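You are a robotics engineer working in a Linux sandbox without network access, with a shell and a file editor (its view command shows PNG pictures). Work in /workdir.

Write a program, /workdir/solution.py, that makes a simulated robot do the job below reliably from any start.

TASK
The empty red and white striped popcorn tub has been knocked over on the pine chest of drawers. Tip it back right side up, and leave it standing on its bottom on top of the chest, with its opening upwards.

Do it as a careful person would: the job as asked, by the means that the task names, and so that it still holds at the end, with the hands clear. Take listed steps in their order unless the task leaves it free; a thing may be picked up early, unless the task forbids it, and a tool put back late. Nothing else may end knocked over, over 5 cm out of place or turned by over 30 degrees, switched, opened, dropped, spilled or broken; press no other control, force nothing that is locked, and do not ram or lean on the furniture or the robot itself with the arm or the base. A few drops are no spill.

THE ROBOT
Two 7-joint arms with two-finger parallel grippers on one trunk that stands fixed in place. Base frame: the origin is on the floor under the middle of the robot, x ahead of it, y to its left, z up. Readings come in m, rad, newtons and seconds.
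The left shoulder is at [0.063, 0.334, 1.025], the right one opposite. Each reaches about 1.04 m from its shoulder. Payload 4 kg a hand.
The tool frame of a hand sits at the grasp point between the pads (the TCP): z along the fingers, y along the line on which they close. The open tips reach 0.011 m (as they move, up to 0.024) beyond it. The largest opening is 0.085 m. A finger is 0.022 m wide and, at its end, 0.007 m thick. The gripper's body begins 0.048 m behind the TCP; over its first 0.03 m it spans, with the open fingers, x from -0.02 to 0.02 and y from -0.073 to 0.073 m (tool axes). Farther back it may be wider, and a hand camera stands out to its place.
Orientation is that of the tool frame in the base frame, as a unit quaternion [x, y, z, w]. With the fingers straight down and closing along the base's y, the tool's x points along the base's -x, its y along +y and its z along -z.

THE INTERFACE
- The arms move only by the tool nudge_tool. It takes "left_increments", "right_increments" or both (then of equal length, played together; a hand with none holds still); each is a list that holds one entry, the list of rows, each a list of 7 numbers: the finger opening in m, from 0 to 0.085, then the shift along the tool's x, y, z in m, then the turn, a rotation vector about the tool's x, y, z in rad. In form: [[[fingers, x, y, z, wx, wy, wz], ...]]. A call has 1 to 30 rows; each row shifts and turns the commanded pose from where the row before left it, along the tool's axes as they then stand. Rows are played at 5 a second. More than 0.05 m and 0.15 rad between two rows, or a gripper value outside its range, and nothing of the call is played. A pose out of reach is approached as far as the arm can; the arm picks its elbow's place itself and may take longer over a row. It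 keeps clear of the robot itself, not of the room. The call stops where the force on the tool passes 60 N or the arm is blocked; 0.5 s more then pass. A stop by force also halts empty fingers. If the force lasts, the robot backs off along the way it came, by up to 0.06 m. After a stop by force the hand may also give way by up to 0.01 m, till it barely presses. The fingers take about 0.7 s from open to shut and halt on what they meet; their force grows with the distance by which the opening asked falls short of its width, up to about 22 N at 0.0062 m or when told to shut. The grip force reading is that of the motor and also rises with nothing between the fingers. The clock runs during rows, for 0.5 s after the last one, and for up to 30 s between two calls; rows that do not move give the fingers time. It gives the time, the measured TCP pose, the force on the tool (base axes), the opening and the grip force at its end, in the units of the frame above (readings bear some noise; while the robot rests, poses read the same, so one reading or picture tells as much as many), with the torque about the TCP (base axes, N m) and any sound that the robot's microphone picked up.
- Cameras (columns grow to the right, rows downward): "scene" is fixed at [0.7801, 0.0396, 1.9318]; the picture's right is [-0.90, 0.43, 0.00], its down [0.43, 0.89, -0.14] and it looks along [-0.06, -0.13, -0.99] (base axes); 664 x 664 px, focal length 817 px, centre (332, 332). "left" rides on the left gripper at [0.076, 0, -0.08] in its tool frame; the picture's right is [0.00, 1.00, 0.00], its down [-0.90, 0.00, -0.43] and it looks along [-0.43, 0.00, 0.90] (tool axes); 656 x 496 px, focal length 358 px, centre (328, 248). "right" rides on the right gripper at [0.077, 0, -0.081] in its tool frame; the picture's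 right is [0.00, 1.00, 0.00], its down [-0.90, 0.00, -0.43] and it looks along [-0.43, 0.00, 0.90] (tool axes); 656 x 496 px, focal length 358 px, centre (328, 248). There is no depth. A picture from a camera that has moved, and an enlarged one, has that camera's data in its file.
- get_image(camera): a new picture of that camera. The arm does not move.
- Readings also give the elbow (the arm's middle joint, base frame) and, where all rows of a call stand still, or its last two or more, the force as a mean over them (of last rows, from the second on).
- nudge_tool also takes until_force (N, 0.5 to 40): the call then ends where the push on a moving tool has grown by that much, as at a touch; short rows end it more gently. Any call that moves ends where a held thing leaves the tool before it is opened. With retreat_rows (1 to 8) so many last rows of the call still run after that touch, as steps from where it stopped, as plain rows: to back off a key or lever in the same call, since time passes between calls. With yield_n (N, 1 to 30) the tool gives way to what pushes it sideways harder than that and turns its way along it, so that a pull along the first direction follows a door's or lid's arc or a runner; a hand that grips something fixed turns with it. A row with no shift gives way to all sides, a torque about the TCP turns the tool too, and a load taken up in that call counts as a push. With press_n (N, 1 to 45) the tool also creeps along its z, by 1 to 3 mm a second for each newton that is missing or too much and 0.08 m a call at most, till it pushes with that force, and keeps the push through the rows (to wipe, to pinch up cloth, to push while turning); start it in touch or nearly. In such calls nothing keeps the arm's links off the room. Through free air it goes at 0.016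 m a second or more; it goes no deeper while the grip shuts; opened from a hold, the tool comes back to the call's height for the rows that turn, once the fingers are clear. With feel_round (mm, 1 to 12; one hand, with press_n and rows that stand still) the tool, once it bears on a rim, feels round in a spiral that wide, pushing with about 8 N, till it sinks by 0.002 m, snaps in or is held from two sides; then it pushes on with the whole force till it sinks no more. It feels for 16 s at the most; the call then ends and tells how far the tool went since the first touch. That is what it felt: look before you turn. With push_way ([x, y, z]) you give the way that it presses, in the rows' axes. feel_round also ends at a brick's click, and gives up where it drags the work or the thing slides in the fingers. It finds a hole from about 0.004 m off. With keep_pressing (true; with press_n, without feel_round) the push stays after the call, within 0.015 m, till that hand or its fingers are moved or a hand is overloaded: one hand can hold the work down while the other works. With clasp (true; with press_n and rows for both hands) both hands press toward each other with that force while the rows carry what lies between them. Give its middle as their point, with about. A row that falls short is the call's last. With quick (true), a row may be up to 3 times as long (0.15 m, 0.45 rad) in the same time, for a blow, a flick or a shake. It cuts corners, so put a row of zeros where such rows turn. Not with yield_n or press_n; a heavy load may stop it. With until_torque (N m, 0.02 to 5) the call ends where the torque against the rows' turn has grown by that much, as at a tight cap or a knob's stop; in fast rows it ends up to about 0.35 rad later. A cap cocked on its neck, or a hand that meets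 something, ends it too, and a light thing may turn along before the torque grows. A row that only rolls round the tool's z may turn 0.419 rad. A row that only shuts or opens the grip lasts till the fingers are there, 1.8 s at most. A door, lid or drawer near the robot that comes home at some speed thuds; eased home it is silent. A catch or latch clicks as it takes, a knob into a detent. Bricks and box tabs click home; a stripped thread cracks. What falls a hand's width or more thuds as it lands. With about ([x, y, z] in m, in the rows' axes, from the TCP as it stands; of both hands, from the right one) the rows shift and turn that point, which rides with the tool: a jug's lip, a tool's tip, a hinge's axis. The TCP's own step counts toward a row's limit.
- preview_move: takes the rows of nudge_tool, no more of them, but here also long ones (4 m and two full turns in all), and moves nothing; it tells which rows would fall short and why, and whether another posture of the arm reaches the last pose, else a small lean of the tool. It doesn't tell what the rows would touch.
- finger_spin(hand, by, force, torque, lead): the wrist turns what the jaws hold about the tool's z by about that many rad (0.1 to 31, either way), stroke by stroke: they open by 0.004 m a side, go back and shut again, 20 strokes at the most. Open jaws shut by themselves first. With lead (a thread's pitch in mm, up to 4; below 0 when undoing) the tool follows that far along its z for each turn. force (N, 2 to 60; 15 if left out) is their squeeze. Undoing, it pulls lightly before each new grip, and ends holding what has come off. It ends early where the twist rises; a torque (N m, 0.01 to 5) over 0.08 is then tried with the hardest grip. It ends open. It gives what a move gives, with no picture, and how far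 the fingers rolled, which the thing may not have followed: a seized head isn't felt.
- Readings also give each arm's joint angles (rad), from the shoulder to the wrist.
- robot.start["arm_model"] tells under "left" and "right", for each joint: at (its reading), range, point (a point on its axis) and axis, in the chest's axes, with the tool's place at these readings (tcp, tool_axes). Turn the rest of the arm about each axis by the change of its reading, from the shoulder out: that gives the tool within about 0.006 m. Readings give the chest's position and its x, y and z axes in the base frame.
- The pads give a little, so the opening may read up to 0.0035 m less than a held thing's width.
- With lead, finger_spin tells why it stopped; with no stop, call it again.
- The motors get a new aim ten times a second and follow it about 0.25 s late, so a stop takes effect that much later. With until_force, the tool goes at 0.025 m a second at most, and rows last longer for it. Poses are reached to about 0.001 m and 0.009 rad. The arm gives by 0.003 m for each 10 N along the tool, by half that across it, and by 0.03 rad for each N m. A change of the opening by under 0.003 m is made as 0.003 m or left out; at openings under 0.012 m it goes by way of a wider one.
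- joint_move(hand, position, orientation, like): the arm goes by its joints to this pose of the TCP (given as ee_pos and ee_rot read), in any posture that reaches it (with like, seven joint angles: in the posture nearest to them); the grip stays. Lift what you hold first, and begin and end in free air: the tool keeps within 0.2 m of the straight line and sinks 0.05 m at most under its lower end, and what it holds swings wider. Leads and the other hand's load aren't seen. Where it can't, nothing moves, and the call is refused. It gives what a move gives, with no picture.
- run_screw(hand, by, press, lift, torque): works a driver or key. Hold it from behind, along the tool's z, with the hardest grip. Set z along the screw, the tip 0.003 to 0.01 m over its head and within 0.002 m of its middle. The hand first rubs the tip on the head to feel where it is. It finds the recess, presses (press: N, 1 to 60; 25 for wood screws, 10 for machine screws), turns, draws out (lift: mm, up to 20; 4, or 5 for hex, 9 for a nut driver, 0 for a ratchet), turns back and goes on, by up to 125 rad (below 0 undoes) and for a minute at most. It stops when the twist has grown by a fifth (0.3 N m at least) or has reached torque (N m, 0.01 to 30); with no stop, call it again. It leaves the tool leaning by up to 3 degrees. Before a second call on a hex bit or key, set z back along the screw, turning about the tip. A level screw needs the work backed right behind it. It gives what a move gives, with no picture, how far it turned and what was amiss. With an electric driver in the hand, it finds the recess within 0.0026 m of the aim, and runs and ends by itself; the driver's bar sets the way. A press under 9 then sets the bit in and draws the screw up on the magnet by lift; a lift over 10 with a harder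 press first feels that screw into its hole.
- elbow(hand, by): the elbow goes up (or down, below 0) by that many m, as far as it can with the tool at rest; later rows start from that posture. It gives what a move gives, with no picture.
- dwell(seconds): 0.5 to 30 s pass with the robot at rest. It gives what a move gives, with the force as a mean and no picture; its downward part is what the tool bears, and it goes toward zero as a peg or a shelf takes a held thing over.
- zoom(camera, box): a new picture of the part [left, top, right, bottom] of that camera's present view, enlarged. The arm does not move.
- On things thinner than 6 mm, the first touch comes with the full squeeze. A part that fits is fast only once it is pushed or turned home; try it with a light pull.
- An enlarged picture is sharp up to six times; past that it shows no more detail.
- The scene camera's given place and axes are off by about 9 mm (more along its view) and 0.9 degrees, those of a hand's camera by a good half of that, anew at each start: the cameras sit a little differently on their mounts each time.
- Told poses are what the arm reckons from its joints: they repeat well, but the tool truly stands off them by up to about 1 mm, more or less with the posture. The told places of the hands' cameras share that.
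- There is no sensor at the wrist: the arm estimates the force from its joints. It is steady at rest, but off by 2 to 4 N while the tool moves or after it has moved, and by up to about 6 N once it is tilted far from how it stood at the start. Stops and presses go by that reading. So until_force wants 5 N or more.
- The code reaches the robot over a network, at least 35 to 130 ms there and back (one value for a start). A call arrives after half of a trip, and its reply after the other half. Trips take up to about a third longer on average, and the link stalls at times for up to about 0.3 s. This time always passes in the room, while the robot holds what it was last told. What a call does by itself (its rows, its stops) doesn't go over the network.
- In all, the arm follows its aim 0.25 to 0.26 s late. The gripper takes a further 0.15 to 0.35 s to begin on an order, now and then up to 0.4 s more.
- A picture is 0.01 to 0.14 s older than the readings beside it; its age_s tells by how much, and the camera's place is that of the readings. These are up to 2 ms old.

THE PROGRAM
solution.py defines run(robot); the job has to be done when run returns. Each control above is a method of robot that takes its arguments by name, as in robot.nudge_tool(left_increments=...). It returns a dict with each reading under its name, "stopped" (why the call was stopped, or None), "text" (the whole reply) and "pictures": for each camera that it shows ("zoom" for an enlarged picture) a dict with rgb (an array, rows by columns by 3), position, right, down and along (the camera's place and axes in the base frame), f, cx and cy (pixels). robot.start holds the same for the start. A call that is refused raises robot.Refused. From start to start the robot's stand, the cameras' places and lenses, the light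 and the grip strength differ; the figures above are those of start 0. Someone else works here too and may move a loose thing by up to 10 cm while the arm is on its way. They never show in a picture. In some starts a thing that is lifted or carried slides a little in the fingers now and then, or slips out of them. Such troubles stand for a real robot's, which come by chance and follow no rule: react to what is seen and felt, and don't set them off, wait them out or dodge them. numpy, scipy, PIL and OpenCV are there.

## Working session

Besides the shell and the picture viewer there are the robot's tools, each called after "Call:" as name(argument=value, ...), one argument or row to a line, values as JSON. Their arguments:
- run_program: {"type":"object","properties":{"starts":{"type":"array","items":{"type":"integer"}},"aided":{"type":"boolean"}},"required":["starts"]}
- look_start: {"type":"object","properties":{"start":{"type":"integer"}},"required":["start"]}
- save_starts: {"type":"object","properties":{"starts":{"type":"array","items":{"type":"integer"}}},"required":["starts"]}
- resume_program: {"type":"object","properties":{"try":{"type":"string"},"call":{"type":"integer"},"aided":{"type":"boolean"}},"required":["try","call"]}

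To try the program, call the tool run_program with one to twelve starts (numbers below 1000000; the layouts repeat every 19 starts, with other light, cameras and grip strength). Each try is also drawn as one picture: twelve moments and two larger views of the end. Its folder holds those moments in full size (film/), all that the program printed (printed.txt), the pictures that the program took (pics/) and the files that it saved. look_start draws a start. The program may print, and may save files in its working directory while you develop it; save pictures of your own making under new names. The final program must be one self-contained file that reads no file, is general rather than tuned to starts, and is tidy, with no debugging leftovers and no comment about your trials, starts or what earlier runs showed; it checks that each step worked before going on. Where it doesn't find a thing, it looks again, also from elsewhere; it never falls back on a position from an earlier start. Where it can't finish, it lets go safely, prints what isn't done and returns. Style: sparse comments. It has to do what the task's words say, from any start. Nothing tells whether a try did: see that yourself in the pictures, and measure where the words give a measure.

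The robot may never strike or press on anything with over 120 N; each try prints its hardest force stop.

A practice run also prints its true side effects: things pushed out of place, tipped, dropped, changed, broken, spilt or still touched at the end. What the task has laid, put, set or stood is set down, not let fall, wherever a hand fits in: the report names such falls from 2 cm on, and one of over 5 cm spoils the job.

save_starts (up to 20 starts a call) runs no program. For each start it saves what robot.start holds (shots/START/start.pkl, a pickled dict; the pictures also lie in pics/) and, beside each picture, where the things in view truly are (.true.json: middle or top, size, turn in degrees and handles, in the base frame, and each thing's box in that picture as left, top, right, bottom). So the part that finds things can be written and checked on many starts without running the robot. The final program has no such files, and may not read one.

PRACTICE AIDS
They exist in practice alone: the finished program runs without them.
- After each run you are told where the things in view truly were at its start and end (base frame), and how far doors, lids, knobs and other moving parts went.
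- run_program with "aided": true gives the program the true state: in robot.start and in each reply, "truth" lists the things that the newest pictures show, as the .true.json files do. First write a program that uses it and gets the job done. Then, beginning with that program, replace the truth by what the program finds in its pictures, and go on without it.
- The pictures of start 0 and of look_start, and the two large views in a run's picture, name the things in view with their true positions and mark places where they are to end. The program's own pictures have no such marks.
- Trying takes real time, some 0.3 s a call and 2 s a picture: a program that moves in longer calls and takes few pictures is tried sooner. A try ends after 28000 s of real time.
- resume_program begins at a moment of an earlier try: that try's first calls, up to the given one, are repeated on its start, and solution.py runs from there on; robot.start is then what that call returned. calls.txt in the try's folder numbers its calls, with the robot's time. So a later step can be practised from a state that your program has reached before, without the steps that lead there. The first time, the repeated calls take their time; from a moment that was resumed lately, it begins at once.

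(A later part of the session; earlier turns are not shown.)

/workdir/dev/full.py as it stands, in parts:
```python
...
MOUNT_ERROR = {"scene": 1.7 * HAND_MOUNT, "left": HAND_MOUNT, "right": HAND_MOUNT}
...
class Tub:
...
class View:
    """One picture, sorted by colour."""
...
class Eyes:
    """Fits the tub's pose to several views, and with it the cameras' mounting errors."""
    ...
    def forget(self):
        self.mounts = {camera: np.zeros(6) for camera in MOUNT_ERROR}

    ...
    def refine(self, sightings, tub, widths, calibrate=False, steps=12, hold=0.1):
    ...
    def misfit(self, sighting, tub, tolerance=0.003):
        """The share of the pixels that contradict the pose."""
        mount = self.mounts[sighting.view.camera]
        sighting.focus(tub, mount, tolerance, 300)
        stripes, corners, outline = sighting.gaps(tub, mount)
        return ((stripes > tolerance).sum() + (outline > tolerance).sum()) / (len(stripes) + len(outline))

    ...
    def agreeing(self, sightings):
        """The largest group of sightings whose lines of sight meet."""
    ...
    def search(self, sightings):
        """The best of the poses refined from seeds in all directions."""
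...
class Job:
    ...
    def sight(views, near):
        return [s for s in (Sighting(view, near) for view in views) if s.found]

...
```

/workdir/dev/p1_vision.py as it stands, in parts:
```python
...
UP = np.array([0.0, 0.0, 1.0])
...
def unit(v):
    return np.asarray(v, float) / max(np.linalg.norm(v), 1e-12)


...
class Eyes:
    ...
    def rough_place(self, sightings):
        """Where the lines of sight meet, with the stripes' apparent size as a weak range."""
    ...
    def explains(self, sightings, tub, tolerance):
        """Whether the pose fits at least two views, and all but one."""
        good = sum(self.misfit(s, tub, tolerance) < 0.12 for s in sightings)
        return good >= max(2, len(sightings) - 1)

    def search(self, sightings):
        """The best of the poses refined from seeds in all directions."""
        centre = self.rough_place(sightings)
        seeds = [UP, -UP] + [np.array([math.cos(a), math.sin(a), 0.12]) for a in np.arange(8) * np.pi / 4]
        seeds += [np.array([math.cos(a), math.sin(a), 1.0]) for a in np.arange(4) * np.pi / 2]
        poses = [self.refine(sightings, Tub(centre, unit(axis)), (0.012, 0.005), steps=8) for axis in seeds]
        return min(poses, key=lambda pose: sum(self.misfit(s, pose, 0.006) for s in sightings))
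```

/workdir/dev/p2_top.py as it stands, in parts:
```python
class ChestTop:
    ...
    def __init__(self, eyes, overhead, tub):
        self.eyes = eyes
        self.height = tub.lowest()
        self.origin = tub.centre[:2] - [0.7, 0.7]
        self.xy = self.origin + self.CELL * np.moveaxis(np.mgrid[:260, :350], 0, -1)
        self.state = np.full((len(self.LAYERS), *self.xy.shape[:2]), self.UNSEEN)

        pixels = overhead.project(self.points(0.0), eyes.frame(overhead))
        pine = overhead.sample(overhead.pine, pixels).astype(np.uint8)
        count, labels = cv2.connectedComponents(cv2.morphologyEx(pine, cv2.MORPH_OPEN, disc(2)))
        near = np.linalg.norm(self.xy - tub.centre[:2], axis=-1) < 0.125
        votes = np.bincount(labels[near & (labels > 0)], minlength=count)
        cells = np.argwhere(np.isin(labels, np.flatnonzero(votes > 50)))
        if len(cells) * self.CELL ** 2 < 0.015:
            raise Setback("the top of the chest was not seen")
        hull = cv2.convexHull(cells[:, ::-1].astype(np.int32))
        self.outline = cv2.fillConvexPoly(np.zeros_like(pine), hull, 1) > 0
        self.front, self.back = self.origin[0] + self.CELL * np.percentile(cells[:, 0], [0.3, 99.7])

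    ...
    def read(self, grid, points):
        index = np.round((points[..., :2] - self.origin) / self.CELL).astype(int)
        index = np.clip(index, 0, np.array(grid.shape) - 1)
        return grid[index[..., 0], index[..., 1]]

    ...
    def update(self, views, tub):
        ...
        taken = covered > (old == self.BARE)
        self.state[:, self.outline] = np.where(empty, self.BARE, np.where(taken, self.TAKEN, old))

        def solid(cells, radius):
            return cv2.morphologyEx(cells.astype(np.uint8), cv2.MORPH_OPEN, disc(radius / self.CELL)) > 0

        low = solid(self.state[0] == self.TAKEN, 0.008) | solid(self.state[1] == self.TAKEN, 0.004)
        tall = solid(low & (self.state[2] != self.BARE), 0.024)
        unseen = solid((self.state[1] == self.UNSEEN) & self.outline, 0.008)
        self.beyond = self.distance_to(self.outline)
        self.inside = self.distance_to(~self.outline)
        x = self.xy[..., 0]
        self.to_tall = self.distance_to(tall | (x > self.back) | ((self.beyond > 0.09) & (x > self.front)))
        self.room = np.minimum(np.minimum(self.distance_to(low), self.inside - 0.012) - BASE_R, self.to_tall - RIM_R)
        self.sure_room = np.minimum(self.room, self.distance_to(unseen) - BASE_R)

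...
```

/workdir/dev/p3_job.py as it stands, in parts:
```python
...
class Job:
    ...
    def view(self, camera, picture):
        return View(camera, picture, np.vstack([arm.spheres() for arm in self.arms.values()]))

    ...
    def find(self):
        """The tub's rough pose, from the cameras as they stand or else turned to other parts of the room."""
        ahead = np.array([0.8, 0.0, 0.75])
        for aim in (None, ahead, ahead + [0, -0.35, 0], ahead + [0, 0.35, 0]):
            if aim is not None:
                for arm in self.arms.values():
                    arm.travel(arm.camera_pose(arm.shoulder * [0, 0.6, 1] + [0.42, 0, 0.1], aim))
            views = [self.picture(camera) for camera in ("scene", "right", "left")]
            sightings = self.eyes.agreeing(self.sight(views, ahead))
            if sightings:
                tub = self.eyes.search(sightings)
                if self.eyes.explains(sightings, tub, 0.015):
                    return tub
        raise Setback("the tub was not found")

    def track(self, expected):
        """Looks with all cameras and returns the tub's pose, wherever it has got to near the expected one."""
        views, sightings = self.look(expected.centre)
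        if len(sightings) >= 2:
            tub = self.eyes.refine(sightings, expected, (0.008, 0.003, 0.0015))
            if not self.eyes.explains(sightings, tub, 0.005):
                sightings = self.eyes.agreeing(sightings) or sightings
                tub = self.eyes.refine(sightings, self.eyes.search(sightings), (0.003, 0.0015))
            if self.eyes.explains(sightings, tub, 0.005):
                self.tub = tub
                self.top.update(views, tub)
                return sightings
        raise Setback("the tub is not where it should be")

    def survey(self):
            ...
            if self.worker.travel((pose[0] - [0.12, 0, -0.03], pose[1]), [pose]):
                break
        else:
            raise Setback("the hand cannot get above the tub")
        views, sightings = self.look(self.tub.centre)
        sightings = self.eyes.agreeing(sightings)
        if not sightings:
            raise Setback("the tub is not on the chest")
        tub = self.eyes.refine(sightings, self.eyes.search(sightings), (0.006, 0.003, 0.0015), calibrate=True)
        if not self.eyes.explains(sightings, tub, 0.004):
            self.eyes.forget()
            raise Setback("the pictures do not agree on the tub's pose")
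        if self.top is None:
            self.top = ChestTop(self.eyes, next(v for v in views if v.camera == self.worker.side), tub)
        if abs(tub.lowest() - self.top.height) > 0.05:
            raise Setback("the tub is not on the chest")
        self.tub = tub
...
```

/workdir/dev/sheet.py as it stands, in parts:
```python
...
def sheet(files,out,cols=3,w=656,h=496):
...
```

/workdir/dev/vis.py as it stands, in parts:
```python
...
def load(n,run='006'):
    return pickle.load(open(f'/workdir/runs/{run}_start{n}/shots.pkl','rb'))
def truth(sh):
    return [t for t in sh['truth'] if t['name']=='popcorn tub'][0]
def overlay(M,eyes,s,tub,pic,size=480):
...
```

```bash
cd /workdir && cat dev/t4.py dev/t1.py dev/vis.py dev/sheet.py dev/build.sh; cat dev/aided1.py
```

```text
import sys,time;sys.path.insert(0,'dev')
import full as M, numpy as np, cv2
from vis import *; from sheet import sheet
from scipy.spatial.transform import Rotation as Ro
def spheres(st):
    out=[]
    for h in('left','right'):
        H=np.column_stack([M.hand_spheres(np.array(st[h+'_ee_pos']),Ro.from_quat(st[h+'_ee_rot']).as_matrix()),M.HAND[:,3]])
        out+=[H,np.linspace(H[-1],[*st[h+'_elbow'],0.06],6)]
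    return np.vstack(out)
def draw(top,tub):
    col=np.array([[90,90,90],[200,160,80],[255,0,0]],np.uint8)
    im=col[top.state[1]]; im[~top.outline]=0; im[(top.state[0]==2)&(top.state[1]!=2)]=(255,0,255); im[(top.to_tall==0)]=im[(top.to_tall==0)]//2+np.array([0,0,120],np.uint8)
    im=cv2.resize(im,None,fx=3,fy=3,interpolation=cv2.INTER_NEAREST)
    p=top.best_place(tub); q=((p-top.origin)/top.CELL*3+1).astype(int)
    cv2.circle(im,(int(q[1]),int(q[0])),int(M.BASE_R/top.CELL*3),(0,255,0),1)
    return im[390:660,330:760],p,top.read(top.room,p)
if __name__=='__main__':
  ims=[]
  for n in range(100,112):
    S=load(n); c=np.array(truth(S[0])['centre']); e=M.Eyes()
    V=[M.View(x['cam'],x['pic'],spheres(x['state'])) for x in S]
    G=e.agreeing(M.Job.sight(V[3:6],c))
    tub=e.refine(G,e.search(G),(0.006,0.003,0.0015),True)
    top=M.ChestTop(e,V[5],tub); t0=time.time(); top.update(V[3:6],tub); dt=time.time()-t0
    i,p,r=draw(top,tub); row=[i]; line=f'{n} h{top.height:.3f} f{top.front-c[0]:.3f} b{top.back-c[0]:.3f} {dt:.2f}s {np.round(p-c[:2],3)} {r:.3f}'
    G2=M.Job.sight(V[6:7],c); tub=e.refine(G+G2,tub,(0.003,0.001),True); top.height=tub.lowest(); top.update(V[6:7],tub)
    for k,th in((9,41.5),(12,0),(15,0)):
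        ct=np.array(truth(S[k])['centre']); ax=np.array([0.15*np.sin(np.radians(th)),-np.sin(np.radians(th)),np.cos(np.radians(th))])
        t0=time.time(); G=M.Job.sight(V[k:k+3],ct); t=e.refine(G,M.Tub(ct+[.005,.005,-.008],M.unit(ax+[.1,.1,0])),(0.008,0.003,0.0015)); top.update(V[k:k+3],t)
        i,p,r=draw(top,t); row.append(i)
        line+=f' | {np.round((t.centre-ct)*1000).astype(int)} {np.degrees(t.tilt())-truth(S[k])["tilt"]:.1f} {[round(float(e.misfit(g,t,0.005)),2) for g in G]} {np.round(p-c[:2],3)} {r:.3f}'
    print(line,'%.1fs'%(time.time()-t0))
    if n%3==1: ims+=row
  sheet(ims,'v/s.png',4,430,270)
import sys,time;sys.path.insert(0,'dev')
import p1_vision as M, numpy as np
from vis import *; from sheet import sheet
A=np.array([0,-np.sin(np.radians(83)),np.cos(np.radians(83))])
def err(t,c): return np.round((t.centre-c)*1000,1),round(np.degrees(np.arccos(t.axis@A)),1)
for n in range(100,112):
    S=load(n); c=np.array(truth(S[0])['centre']); e=M.Eyes(); t0=time.time()
    V=[M.View(x['cam'],x['pic']) for x in S[:7]]
    G=[M.Sighting(v,np.array([.8,0,.8])) for v in V[:3]]
    p=e.rough_place([g for g in G if g.found])
    G=[M.Sighting(v,p) for v in V]
    t1=time.time()
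    a=e.search([G[i] for i in(2,3,4) if G[i].found]); t2=time.time()
    b=e.refine([G[i] for i in(2,3,4) if G[i].found],a,(0.006,0.002),True)
    d=e.refine([G[i] for i in(2,3,4,5) if G[i].found],b,(0.005,0.0015),True)
    f=e.refine([G[i] for i in(2,3,4,5,6) if G[i].found],d,(0.004,0.001),True); t3=time.time()
    print(n,''.join(str(int(g.found)) for g in G),np.round((p-c)*1000),*err(a,c),*err(d,c),*err(f,c),[round(float(e.misfit(g,f)),2) for g in G[2:] if g.found],'%.1f %.1f %.1f'%(t1-t0,t2-t1,t3-t2))
    if n==100: ims=[]
    if n in(100,107): ims+=[overlay(M,e,G[i],f,S[i]['pic']) for i in(3,4,5,6)]
sheet(ims,'v/s.png',4,480,480)
import numpy as np,cv2,pickle
def load(n,run='006'):
    return pickle.load(open(f'/workdir/runs/{run}_start{n}/shots.pkl','rb'))
def truth(sh):
    return [t for t in sh['truth'] if t['name']=='popcorn tub'][0]
def overlay(M,eyes,s,tub,pic,size=480):
    im=pic['rgb'].copy(); v=s.view; fr=eyes.frame(v)
    rings=[v.project(r,fr) for r in tub.rings((0,M.BASE_R),(M.HEIGHT,M.RIM_R))]
    al=np.vstack(rings); lo=al.min(0); hi=al.max(0); c=(lo+hi)/2; r=min((hi-lo).max()*0.65,330); c=np.clip(c,r*.7,v.size-r*.7)
    k=size/(2*r); A=np.array([[k,0,-k*(c[0]-r)],[0,k,-k*(c[1]-r)]])
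    im=cv2.warpAffine(im,A,(size,size),flags=cv2.INTER_CUBIC)
    T=lambda p:np.round((p@A[:,:2].T+A[:,2])*16).astype(np.int32)
    for g in rings: cv2.polylines(im,[T(g)],True,(0,255,0),1,cv2.LINE_AA,4)
    if s.found:
        for P,col in((s.stripes,(0,0,0)),(s.outline,(255,0,255)),(s.corners,(255,255,0))):
            for p in T(P): cv2.circle(im,tuple(int(a) for a in p),24,col,-1,cv2.LINE_AA,4)
    return im
import sys,glob
from PIL import Image,ImageDraw
def sheet(files,out,cols=3,w=656,h=496):
    rows=(len(files)+cols-1)//cols
    im=Image.new('RGB',(w*cols,h*rows))
    for j,f in enumerate(files):
        p=Image.open(f).convert('RGB') if isinstance(f,str) else Image.fromarray(f)
        s=min(w/p.width,h/p.height); p=p.resize((int(p.width*s),int(p.height*s)),Image.LANCZOS)
        ImageDraw.Draw(p).text((3,3),f[-28:] if isinstance(f,str) else str(j),fill=(255,255,0),font_size=16)
        im.paste(p,(w*(j%cols),h*(j//cols)))
    im.save(out)
if __name__=='__main__': sheet(sys.argv[3:],sys.argv[1],int(sys.argv[2]))
cd /workdir; cat dev/p1_vision.py dev/p2_top.py dev/p3_job.py > dev/full.py; cp dev/full.py solution.py
for f in "$@"; do cat dev/$f.py >> solution.py; done
import numpy as np, pickle, math
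from scipy.spatial.transform import Rotation as Rot
def unit(v):
    v=np.asarray(v,float); return v/np.linalg.norm(v)
CAM_AT=np.array([0.077,0,-0.081])
CAM_AX=np.array([[0,1,0],[-0.9026,0,-0.4305],[-0.4305,0,0.9026]])
def look_pose(eye,target,down):
    a=unit(np.subtract(target,eye)); d=unit(np.asarray(down,float)-a*np.dot(down,a)); r=np.cross(d,a)
    R=np.array([r,d,a]).T@CAM_AX
    R=Rot.from_matrix(R).as_matrix()
    return np.asarray(eye)-R@CAM_AT,R
class Bot:
    def __init__(s,robot): s.r=robot; s.last=robot.start; s.grip={'left':0.085,'right':0.085}
    def pose(s,h): return np.array(s.last[h+'_ee_pos']),Rot.from_quat(s.last[h+'_ee_rot']).as_matrix()
    def rows(s,h,poses,step=0.04,turn=0.12):
        p,R=s.pose(h); out=[]
        for q,Q in poses:
            w=Rot.from_matrix(R.T@Q).as_rotvec()
            n=max(1,math.ceil(np.linalg.norm(q-p)/step),math.ceil(np.linalg.norm(w)/turn))
            d=(q-p)/n; dR=Rot.from_rotvec(w/n).as_matrix()
            for i in range(n):
                out.append([s.grip[h],*(R.T@d).tolist(),*(w/n).tolist()]); R=R@dR
            p=q
        return out
    def go(s,h,poses,step=0.04,turn=0.12,**kw):
        rows=s.rows(h,poses,step,turn)
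        for i in range(0,len(rows),30):
            s.last=s.r.nudge_tool(**{h+'_increments':[rows[i:i+30]]},**kw)
            if s.last['stopped']: print('STOP',s.last['stopped']); break
        p,R=s.pose(h)
        if 0: print(h,'err',np.round(p-poses[-1][0],4),np.round(Rot.from_matrix(R.T@poses[-1][1]).magnitude(),3),'F',s.last[h+'_force'],'w',s.last[h+'_width'],s.last[h+'_grip_force'],'q',s.last[h+'_joint angles'],'t',s.last['clock'])
        return s.last
def tub(r):
    for t in r['truth']:
        if t['name']=='popcorn tub': return t
def run(robot):
    b=Bot(robot); shots=[]
    def snap(tag,cams=('left',)):
        for c in cams:
            g=robot.get_image(camera=c); shots.append(g['pictures'][c])
        print('@',tag,[tub(g)[k] for k in('centre','yaw','tilt')],[t['centre'][:2] for t in g['truth'] if t['name'] in('tealight','kitchen roll')],b.last['right_width'],b.last['clock']); return g
    t=tub(robot.start); print('@ start',t['centre']); c=np.array(t['centre'])
    b.go('left',[look_pose([0.5,c[1]+0.15,0.95],c+[0,-0.04,0],[0,0,1])])
    b.go('right',[look_pose([c[0]-0.3,c[1]-0.2,1.0],c,[0,0,1])])
    t=tub(snap('look')); c=np.array(t['centre'])
    tl=np.radians(t['tilt']); yw=np.radians(t['yaw'])
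    a=np.array([np.sin(tl)*np.cos(yw),np.sin(tl)*np.sin(yw),np.cos(tl)])
    u=unit([0,0,1]-a*a[2]); sl=0.1; B=np.radians(45); d=0.011
    n=u*np.cos(sl)-a*np.sin(sl); g=-(a*np.cos(sl)+u*np.sin(sl)); tt=np.cross(u,a)
    z=g*np.cos(B)+tt*np.sin(B); R=np.array([np.cross(n,z),n,z]).T
    p=c+0.0675*a+0.076*u+d*g+0.002*n
    b.grip['right']=0.05
    b.go('right',[(p-0.09*z-0.01*g,R)])
    t=tub(snap('pre'))
    if np.linalg.norm(t['centre']-c)>0.005: print('MOVED'); snap('s',('scene',)); pickle.dump(shots,open('shots.pkl','wb')); return
    b.go('right',[(p,R)],step=0.015)
    b.grip['right']=0.0
    b.go('right',[(p,R)])
    snap('gripped')
    ax=unit(np.cross(a,[0,0,1]))
    c1=np.array([c[0],c[1]-0.083,0.697+0.0675]); poses=[]
    for s in np.linspace(0,1,11):
        Q=Rot.from_rotvec([0,0,0.3*s]).as_matrix()@Rot.from_rotvec(ax*tl*s).as_matrix()
        th=tl*(1-s); h=0.0675*np.cos(th)+0.0625*np.sin(th)
        cc=c+(c1-c)*(0.2+0.8*s); cc[2]=0.697+h+0.028
        poses.append((cc+Q@(p-c),Q@R))
    for i,j in((0,1),(1,6),(6,11)):
        b.go('right',poses[i:j],step=0.02,turn=0.08);  snap('carry')
    q,Q=poses[-1]
    b.go('right',[(q-[0,0,0.036],Q)],step=0.004,until_force=5);  snap('down')
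    q,Q=b.pose('right')
    b.grip['right']=0.045; b.go('right',[(q,Q)])
    b.go('right',[(q-0.09*Q[:,2]+[0,0,0.02],Q)],step=0.02); snap('end')
    pickle.dump(shots,open('shots.pkl','wb'))
```

```bash
cd /workdir && python3 - <<'E'
import sys;sys.path.insert(0,'dev')
from vis import *; from sheet import sheet
S=load(105)
sheet([S[i]['pic']['rgb'] for i in (0,1,2,3,4,5,6,9,10,12,13,14)],'v/s.png',4,480,380)
E
```

```text
(no output)
```

View /workdir/v/s.png

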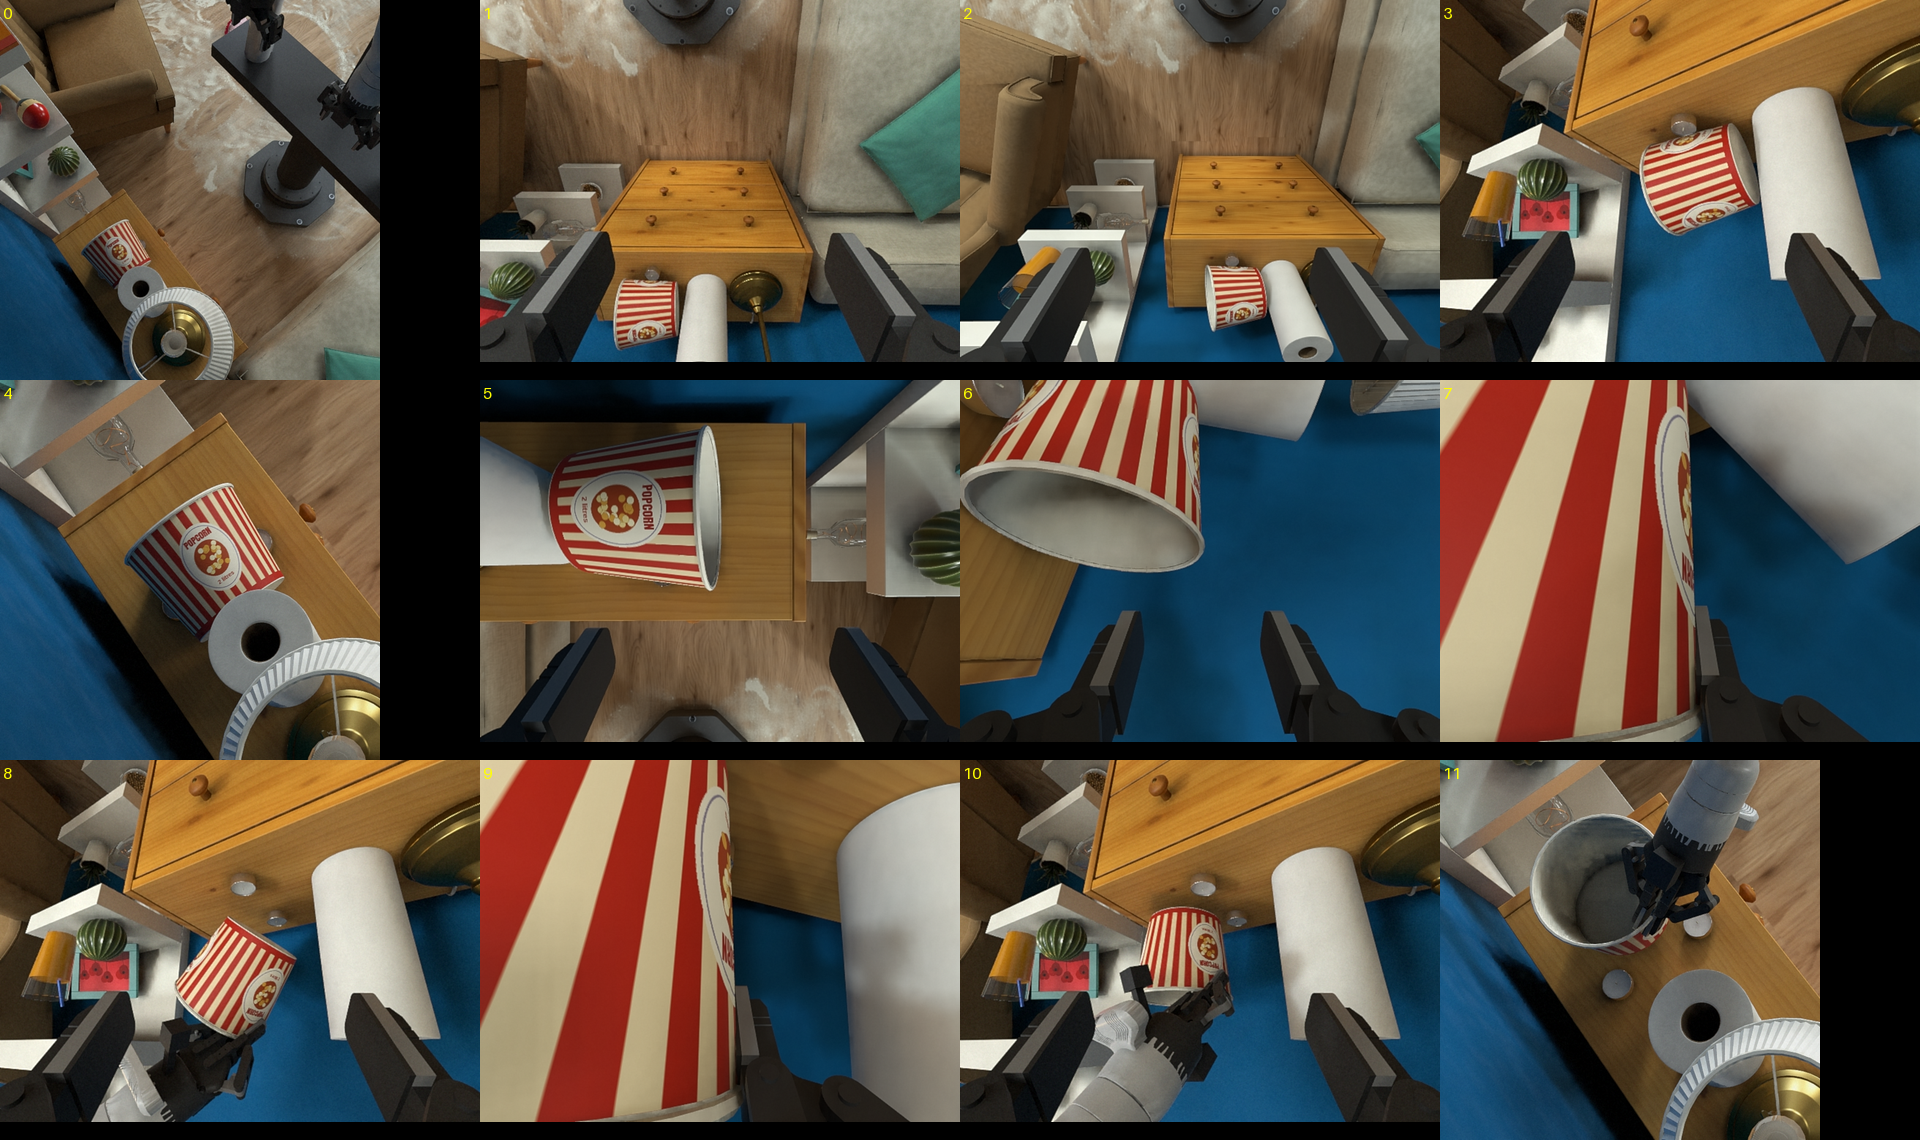

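```bash
cd /workdir && cat > dev/t5.py <<'E'
import sys,time;sys.path.insert(0,'dev')
import full as M, numpy as np
from vis import *; from sheet import sheet
A=np.array([0,-np.sin(np.radians(83.4)),np.cos(np.radians(83.4))])
def err(t,c): return np.round((t.centre-c)*1000,1),round(np.degrees(np.arccos(t.axis@A)),1)
n=105
S=load(n); c=np.array(truth(S[0])['centre']); e=M.Eyes()
V=[M.View(x['cam'],x['pic']) for x in S[:7]]
G=e.agreeing(M.Job.sight(V[3:6],c))
a=e.search(G); print(err(a,c))
ims=[overlay(M,e,g,a,S[3+i]['pic']) for i,g in enumerate(G)]
b=e.refine(G,a,(0.006,0.003,0.0015),True); print(err(b,c),[round(float(e.misfit(g,b)),2) for g in G],{k:np.round(v/M.MOUNT_ERROR[k],1) for k,v in e.mounts.items()})
ims+=[overlay(M,e,g,b,S[3+i]['pic']) for i,g in enumerate(G)]
e.forget()
b=e.refine(G,M.Tub(c,A),(0.012,0.006,0.003,0.0015),True); print(err(b,c),[round(float(e.misfit(g,b)),2) for g in G],{k:np.round(v/M.MOUNT_ERROR[k],1) for k,v in e.mounts.items()})
ims+=[overlay(M,e,g,b,S[3+i]['pic']) for i,g in enumerate(G)]
sheet(ims,'v/s.png',3,480,480)
E
python3 dev/t5.py
```

```text
(array([-11.4,  -2.2,   5.3]), np.float64(169.5))
(array([-1. , -1.9, -2.5]), np.float64(168.0)) [0.15, 0.26, 0.25] {'scene': array([-0.5,  0.7, -0.5,  0.8,  1.3, -1. ]), 'left': array([ 0.6, -1.1, -0.3, -1.2, -1.2, -0.1]), 'right': array([ 1. ,  0.3, -1.6, -0. , -0.4, -0.2])}
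(array([-7. ,  3.1,  9.1]), np.float64(0.2)) [0.01, 0.01, 0.0] {'scene': array([-0.8, -0. , -0.2,  0. ,  1.3, -0.3]), 'left': array([-0.7,  0.9,  1.1,  0.5,  0.7, -0.4]), 'right': array([-1.3,  0.8,  1.1,  0.5,  0.2,  0.6])}
```

View /workdir/v/s.png

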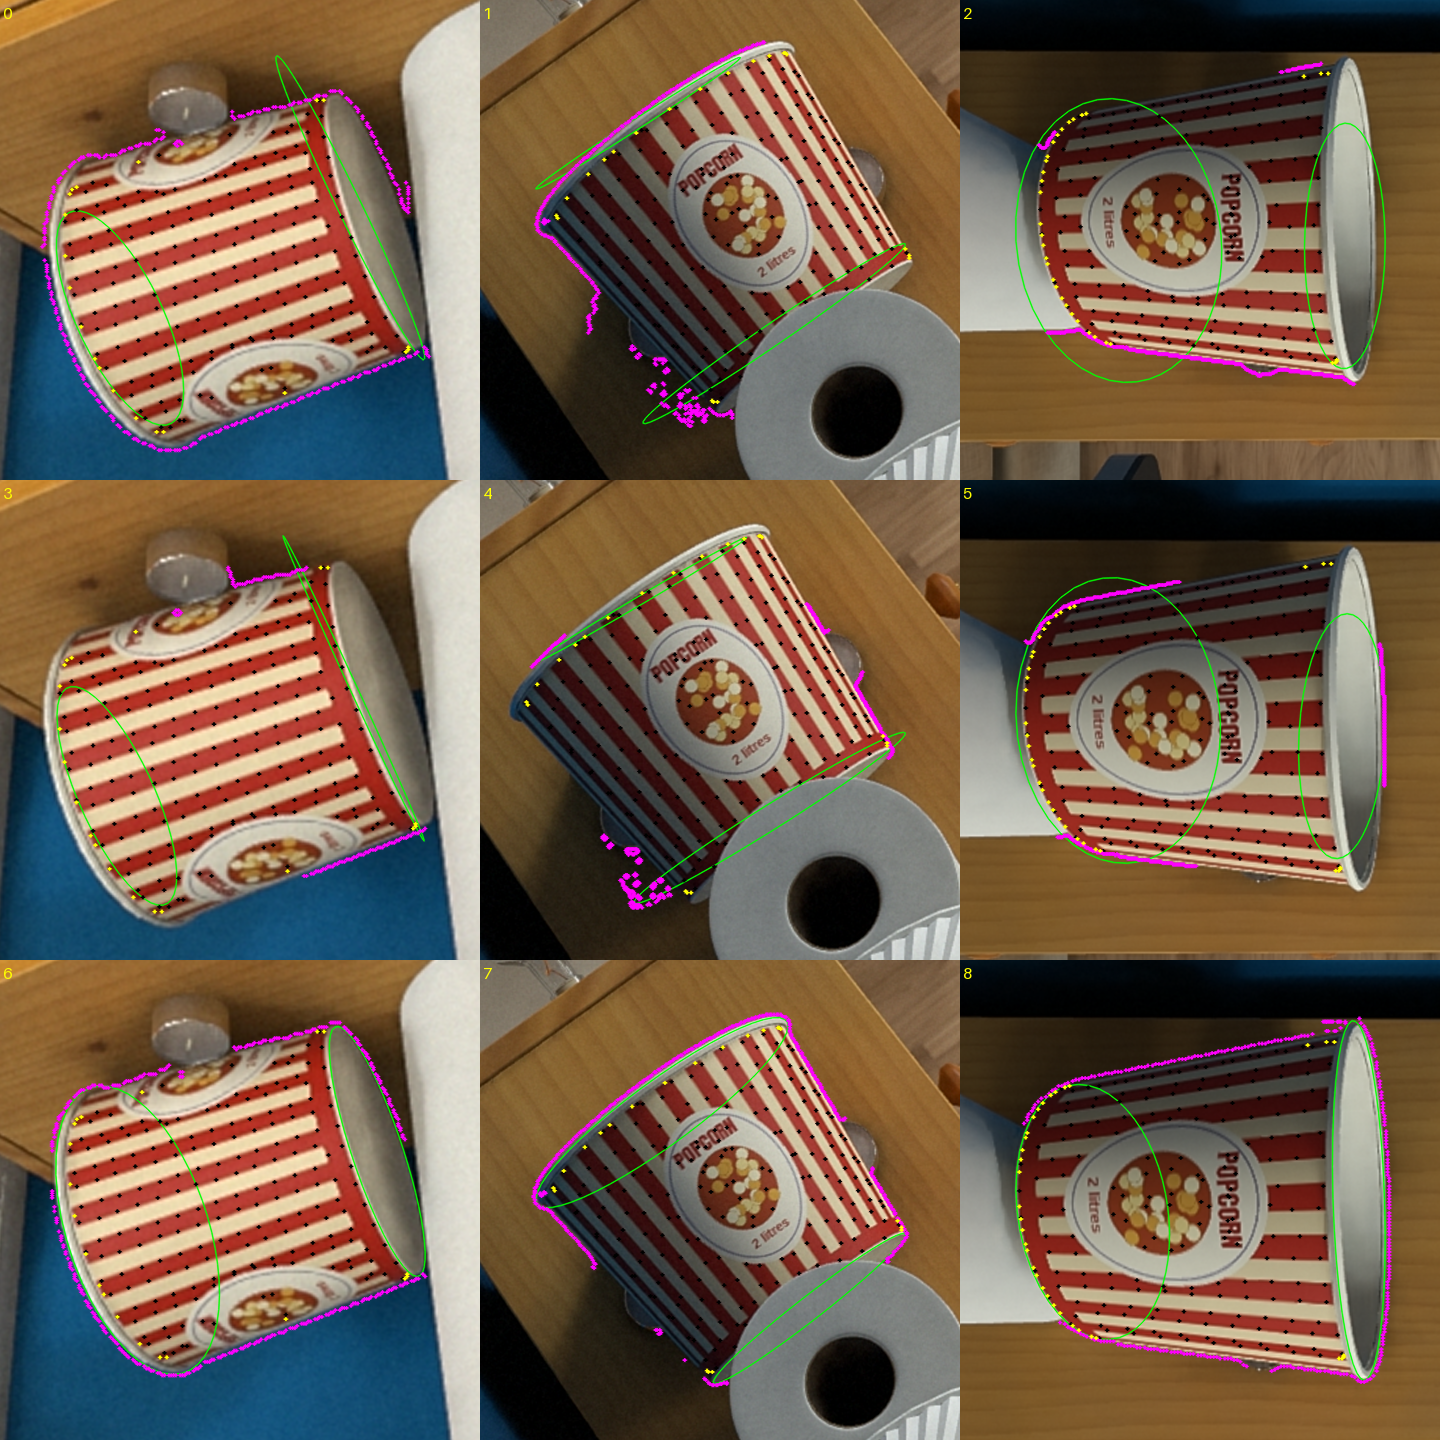

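```bash
cd /workdir && python3 - <<'E'
import re
p='dev/p1_vision.py'; s=open(p).read()
i=s.index('    def search(self, sightings):')
s=s[:i]+'''    def search(self, sightings, calibrate=False):
        """The best of the poses refined from seeds in all directions."""
        centre = self.rough_place(sightings)
        seeds = [UP, -UP] + [np.array([math.cos(a), math.sin(a), 0.12]) for a in np.arange(8) * np.pi / 4]
        seeds += [np.array([math.cos(a), math.sin(a), 1.0]) for a in np.arange(4) * np.pi / 2]
        rough = [self.refine(sightings, Tub(centre, unit(axis)), (0.012, 0.005), steps=8) for axis in seeds]
        distinct = []
        for pose in sorted(rough, key=lambda pose: sum(self.misfit(s, pose, 0.006) for s in sightings)):
            if all(pose.axis @ other.axis < 0.9 for other in distinct):
                distinct.append(pose)
        mounts, fits = self.mounts, []
        for pose in distinct[:4]:
            self.mounts = mounts
            pose = self.refine(sightings, pose, (0.008, 0.004, 0.0015), calibrate)
            fits.append((sum(self.misfit(s, pose) for s in sightings), pose, self.mounts))
        _, pose, self.mounts = min(fits, key=lambda fit: fit[0])
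        return pose
'''
open(p,'w').write(s)
p='dev/p2_top.py'; s=open(p).read()
s=s.replace('''        hull = cv2.convexHull(cells[:, ::-1].astype(np.int32))
        self.outline = cv2.fillConvexPoly(np.zeros_like(pine), hull, 1) > 0
''','''        corners = cv2.boxPoints(cv2.minAreaRect(cells[:, ::-1].astype(np.int32)))
        self.outline = cv2.fillConvexPoly(np.zeros_like(pine), np.round(corners).astype(np.int32), 1) > 0
''')
s=s.replace("& self.outline, 0.008)","& self.outline, 0.014)")
open(p,'w').write(s)
p='dev/p3_job.py'; s=open(p).read()
s=s.replace('''                tub = self.eyes.search(sightings)
                if self.eyes.explains(sightings, tub, 0.015):
                    return tub
''','''                tub = self.eyes.search(sightings, calibrate=True)
                if self.eyes.explains(sightings, tub, 0.008):
                    return tub
                self.eyes.forget()
''')
s=s.replace("tub = self.eyes.refine(sightings, self.eyes.search(sightings), (0.003, 0.0015))","tub = self.eyes.search(sightings)")
s=s.replace("tub = self.eyes.refine(sightings, self.eyes.search(sightings), (0.006, 0.003, 0.0015), calibrate=True)","tub = self.eyes.search(sightings, calibrate=True)")
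open(p,'w').write(s)
p='dev/t4.py'; s=open(p).read()
s=s.replace("tub=e.refine(G,e.search(G),(0.006,0.003,0.0015),True)","tub=e.search(G,True)")
open(p,'w').write(s)
E
sh dev/build.sh; python3 dev/t4.py
cat > dev/t6.py <<'E'
import sys,time,pickle,json,glob;sys.path.insert(0,'dev')
import full as M, numpy as np
from multiprocessing import Pool
A=np.array([0,-np.sin(np.radians(83.4)),np.cos(np.radians(83.4))])
def one(n):
    st=pickle.load(open(f'shots/{n}/start.pkl','rb'))
    c=None
    for f in glob.glob(f'shots/{n}/pics/*.true.json'):
        T=json.load(open(f)); T=T if isinstance(T,list) else T.get('things',T)
        for t in T:
            if t['name']=='popcorn tub': c=np.array(t['centre'])
    e=M.Eyes(); t0=time.time()
    V=[M.View(k,st['pictures'][k]) for k in('scene','right','left')]
    S=M.Job.sight(V,np.array([.8,0,.75])); G=e.agreeing(S)
    if not G: return f'{n} none {[s.view.camera for s in S]}'
    t=e.search(G,True)
    return f'{n} {[g.view.camera[0] for g in G]} {np.round((t.centre-c)*1000)} {np.degrees(np.arccos(t.axis@A)):.1f} {[round(float(e.misfit(g,t,0.008)),2) for g in G]} {e.explains(G,t,0.008)} {time.time()-t0:.1f}'
with Pool(4) as p:
    for l in p.map(one,list(range(19))+list(range(200,220))): print(l)
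E
nproc; OMP_NUM_THREADS=1 python3 dev/t6.py
```

```text
100 h0.701 f-0.128 b0.141 0.02s [ 0.037 -0.078] 0.025 | [ 2  2 -1] 0.4 [0.0, 0.0, 0.03] [ 0.005 -0.094] 0.025 | [ 4  2 -2] 0.5 [0.0, 0.0] [ 0.001 -0.09 ] 0.027 | [ 3  1 -2] 0.2 [0.0, 0.0, 0.0] [ 0.001 -0.09 ] 0.025 0.2s
101 h0.702 f-0.138 b0.134 0.04s [ 0.03  -0.071] 0.025 | [-3  0  2] 0.1 [0.0, 0.0, 0.03] [-0.002 -0.091] 0.024 | [-5  1  2] 0.1 [0.0, 0.0] [-0.002 -0.091] 0.024 | [-2  0  2] 0.8 [0.04, 0.0, 0.0] [-0.002 -0.091] 0.024 0.2s
102 h0.700 f-0.129 b0.139 0.02s [ 0.035 -0.075] 0.025 | [-1  0  2] 0.1 [0.0, 0.0, 0.05] [ 0.015 -0.099] 0.021 | [0 0 2] 0.6 [0.0, 0.0, 0.08] [-0.001 -0.095] 0.027 | [ 0 -1  2] 0.1 [0.0, 0.0, 0.0] [-0.001 -0.095] 0.026 0.2s
103 h0.700 f-0.139 b0.133 0.02s [ 0.029 -0.071] 0.025 | [-3 -1  0] -0.5 [0.0, 0.0, 0.0] [ 0.001 -0.095] 0.024 | [-3  0  1] -0.2 [0.0, 0.0] [ 0.001 -0.095] 0.024 | [-1  0  1] 0.2 [0.02, 0.0] [-0.003 -0.091] 0.025 0.1s
104 h0.696 f-0.139 b0.133 0.02s [ 0.025 -0.081] 0.025 | [-2 -2  1] 0.8 [0.0, 0.01, 0.0] [-0.003 -0.101] 0.024 | [-4  0  2] -0.9 [0.0, 0.0] [-0.007 -0.093] 0.025 | [-1 -1  3] 0.7 [0.03, 0.0, 0.0] [-0.003 -0.093] 0.027 0.2s
105 h0.706 f-0.138 b0.130 0.02s [ 0.026 -0.065] 0.025 | [-2 -2  5] 0.5 [0.0, 0.0, 0.1] [ 0.018 -0.097] 0.019 | [-8  2  6] 0.9 [0.01, 0.0] [-0.006 -0.093] 0.024 | [-5  1  5] 0.2 [0.02, 0.0] [-0.006 -0.093] 0.024 0.1s
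106 h0.691 f-0.136 b0.132 0.02s [ 0.028 -0.077] 0.025 | [ 0  1 -3] -0.0 [0.0, 0.0, 0.0] [ 0.004 -0.093] 0.026 | [ 4  0 -4] 1.1 [0.0, 0.0] [-0.    -0.089] 0.027 | [ 1  0 -2] 0.9 [0.0, 0.0, 0.0] [-0.    -0.093] 0.025 0.2s
107 h0.692 f-0.134 b0.138 0.02s [ 0.034 -0.07 ] 0.025 | [ 2  1 -2] 0.4 [0.0, 0.0, 0.0] [ 0.002 -0.094] 0.026 | [ 3  0 -3] 0.9 [0.0, 0.0, 0.36] [-0.002 -0.09 ] 0.025 | [ 2  0 -2] 0.4 [0.02, 0.0, 0.0] [ 0.002 -0.094] 0.025 0.1s
108 h0.699 f-0.130 b0.138 0.02s [ 0.034 -0.071] 0.025 | [-1  0  1] 0.1 [0.0, 0.0, 0.03] [ 0.002 -0.095] 0.025 | [-3  1  1] -0.1 [0.0, 0.0] [-0.002 -0.095] 0.028 | [-1  0  1] 0.1 [0.04, 0.0, 0.0] [ 0.002 -0.095] 0.025 0.2s
109 h0.701 f-0.135 b0.129 0.02s [ 0.025 -0.08 ] 0.025 | [-2  0  2] 0.4 [0.0, 0.0, 0.03] [ 0.005 -0.096] 0.024 | [-3  1  1] 0.8 [0.0, 0.0] [ 0.005 -0.096] 0.024 | [-3  2  2] 0.6 [0.03, 0.0] [-0.007 -0.096] 0.025 0.1s
110 h0.698 f-0.134 b0.134 0.02s [ 0.03  -0.067] 0.025 | [0 0 1] -0.4 [0.0, 0.0, 0.04] [ 0.002 -0.095] 0.024 | [-1  1  0] 0.6 [0.0, 0.0] [ 0.002 -0.095] 0.024 | [-1  0  0] 0.4 [0.01, 0.0] [ 0.002 -0.091] 0.025 0.1s
111 h0.695 f-0.131 b0.133 0.02s [ 0.029 -0.086] 0.025 | [-2 -1  0] -0.3 [0.0, 0.0, 0.08] [-0.003 -0.098] 0.028 | [ 0 -4 -3] 2.4 [0.02, 0.0, 0.25] [ 0.001 -0.094] 0.025 | [-2 -1  1] 0.8 [0.03, 0.0, 0.0] [-0.003 -0.094] 0.028 0.2s
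2
0 ['s', 'r', 'l'] [-7.  6. -3.] 0.8 [0.0, 0.0, 0.1] True 8.6
1 ['s', 'r', 'l'] [-4.  3.  2.] 0.9 [0.0, 0.0, 0.0] True 8.9
2 ['s', 'r', 'l'] [-1.  1. -4.] 0.6 [0.0, 0.0, 0.0] True 8.9
3 ['s', 'r', 'l'] [-1.  5.  7.] 0.1 [0.0, 0.0, 0.0] True 7.4
4 ['s', 'r', 'l'] [-4.  1. 12.] 0.4 [0.0, 0.0, 0.08] True 8.6
5 ['s', 'r', 'l'] [-9. -1. 10.] 0.2 [0.0, 0.0, 0.0] True 9.6
6 ['s', 'r'] [-4.  9.  7.] 1.0 [0.0, 0.0] True 4.5
7 ['s', 'r', 'l'] [  5.  -2. -15.] 2.4 [0.0, 0.0, 0.2] True 9.1
8 ['s', 'r', 'l'] [-2.  2. 12.] 0.9 [0.0, 0.0, 0.0] True 7.6
9 ['s', 'r'] [-8. -3.  9.] 0.4 [0.0, 0.0] True 5.4
10 ['s', 'r', 'l'] [-1. -3.  3.] 1.1 [0.0, 0.0, 0.09] True 8.7
11 ['s', 'r', 'l'] [-6. -0.  2.] 0.2 [0.0, 0.0, 0.0] True 8.0
12 ['s', 'r'] [-6. -1. 14.] 0.5 [0.0, 0.0] True 4.4
13 ['s', 'r', 'l'] [-6. -1.  0.] 0.7 [0.0, 0.0, 0.0] True 8.4
14 ['s', 'r', 'l'] [ 5. -2. -2.] 1.1 [0.0, 0.0, 0.1] True 9.0
15 ['s', 'r', 'l'] [-13.   4.  13.] 0.5 [0.0, 0.0, 0.0] True 6.9
16 ['s', 'r', 'l'] [-7. -3.  9.] 0.6 [0.0, 0.0, 0.08] True 8.9
17 ['s', 'r', 'l'] [-3. -1.  2.] 0.2 [0.0, 0.0, 0.1] True 9.3
18 ['s', 'r', 'l'] [-11.   3.   8.] 0.3 [0.0, 0.0, 0.0] True 7.6
200 ['s', 'r'] [-3. -7. -2.] 0.2 [0.0, 0.0] True 4.9
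201 ['s', 'r', 'l'] [-11.   4.   7.] 0.1 [0.0, 0.0, 0.0] True 8.9
202 ['s', 'r'] [-6.  0. 10.] 0.1 [0.0, 0.0] True 5.7
203 ['s', 'r', 'l'] [-6. -5.  7.] 0.4 [0.0, 0.0, 0.11] True 6.9
204 ['s', 'r', 'l'] [-2. -0.  8.] 0.1 [0.0, 0.0, 0.0] True 9.4
205 ['s', 'r', 'l'] [-11.  -5.   8.] 0.4 [0.0, 0.0, 0.0] True 9.3
206 ['s', 'r', 'l'] [-9. -2.  0.] 0.4 [0.0, 0.0, 0.0] True 9.1
207 ['s', 'r', 'l'] [-5.  2.  2.] 0.2 [0.0, 0.0, 0.0] True 9.0
208 ['s', 'r', 'l'] [-7.  2.  1.] 0.6 [0.0, 0.0, 0.0] True 8.5
209 ['s', 'r', 'l'] [0. 5. 4.] 0.9 [0.0, 0.0, 0.0] True 8.7
210 ['s', 'r', 'l'] [-6.  3. 10.] 0.1 [0.0, 0.0, 0.0] True 9.7
211 ['s', 'r', 'l'] [-3. -1. -0.] 0.6 [0.0, 0.0, 0.0] True 8.9
212 ['s', 'r', 'l'] [-3.  1. 12.] 0.4 [0.0, 0.0, 0.08] True 8.1
213 ['s', 'r', 'l'] [-6.  3.  9.] 0.8 [0.0, 0.0, 0.09] True 8.3
214 ['s', 'r', 'l'] [-8.  0.  5.] 0.4 [0.0, 0.0, 0.0] True 8.5
215 ['s', 'r', 'l'] [-11.  -2.   7.] 0.4 [0.0, 0.0, 0.0] True 8.2
216 ['s', 'r', 'l'] [-1. -3. -2.] 1.5 [0.0, 0.0, 0.11] True 8.9
217 ['s', 'r', 'l'] [-7. -1. -2.] 0.7 [0.0, 0.0, 0.0] True 5.6
218 ['s', 'r', 'l'] [-2. -0.  3.] 0.9 [0.0, 0.0, 0.1] True 3.9
219 ['s', 'r', 'l'] [-3.  1.  8.] 0.3 [0.0, 0.0, 0.0] True 4.2
```

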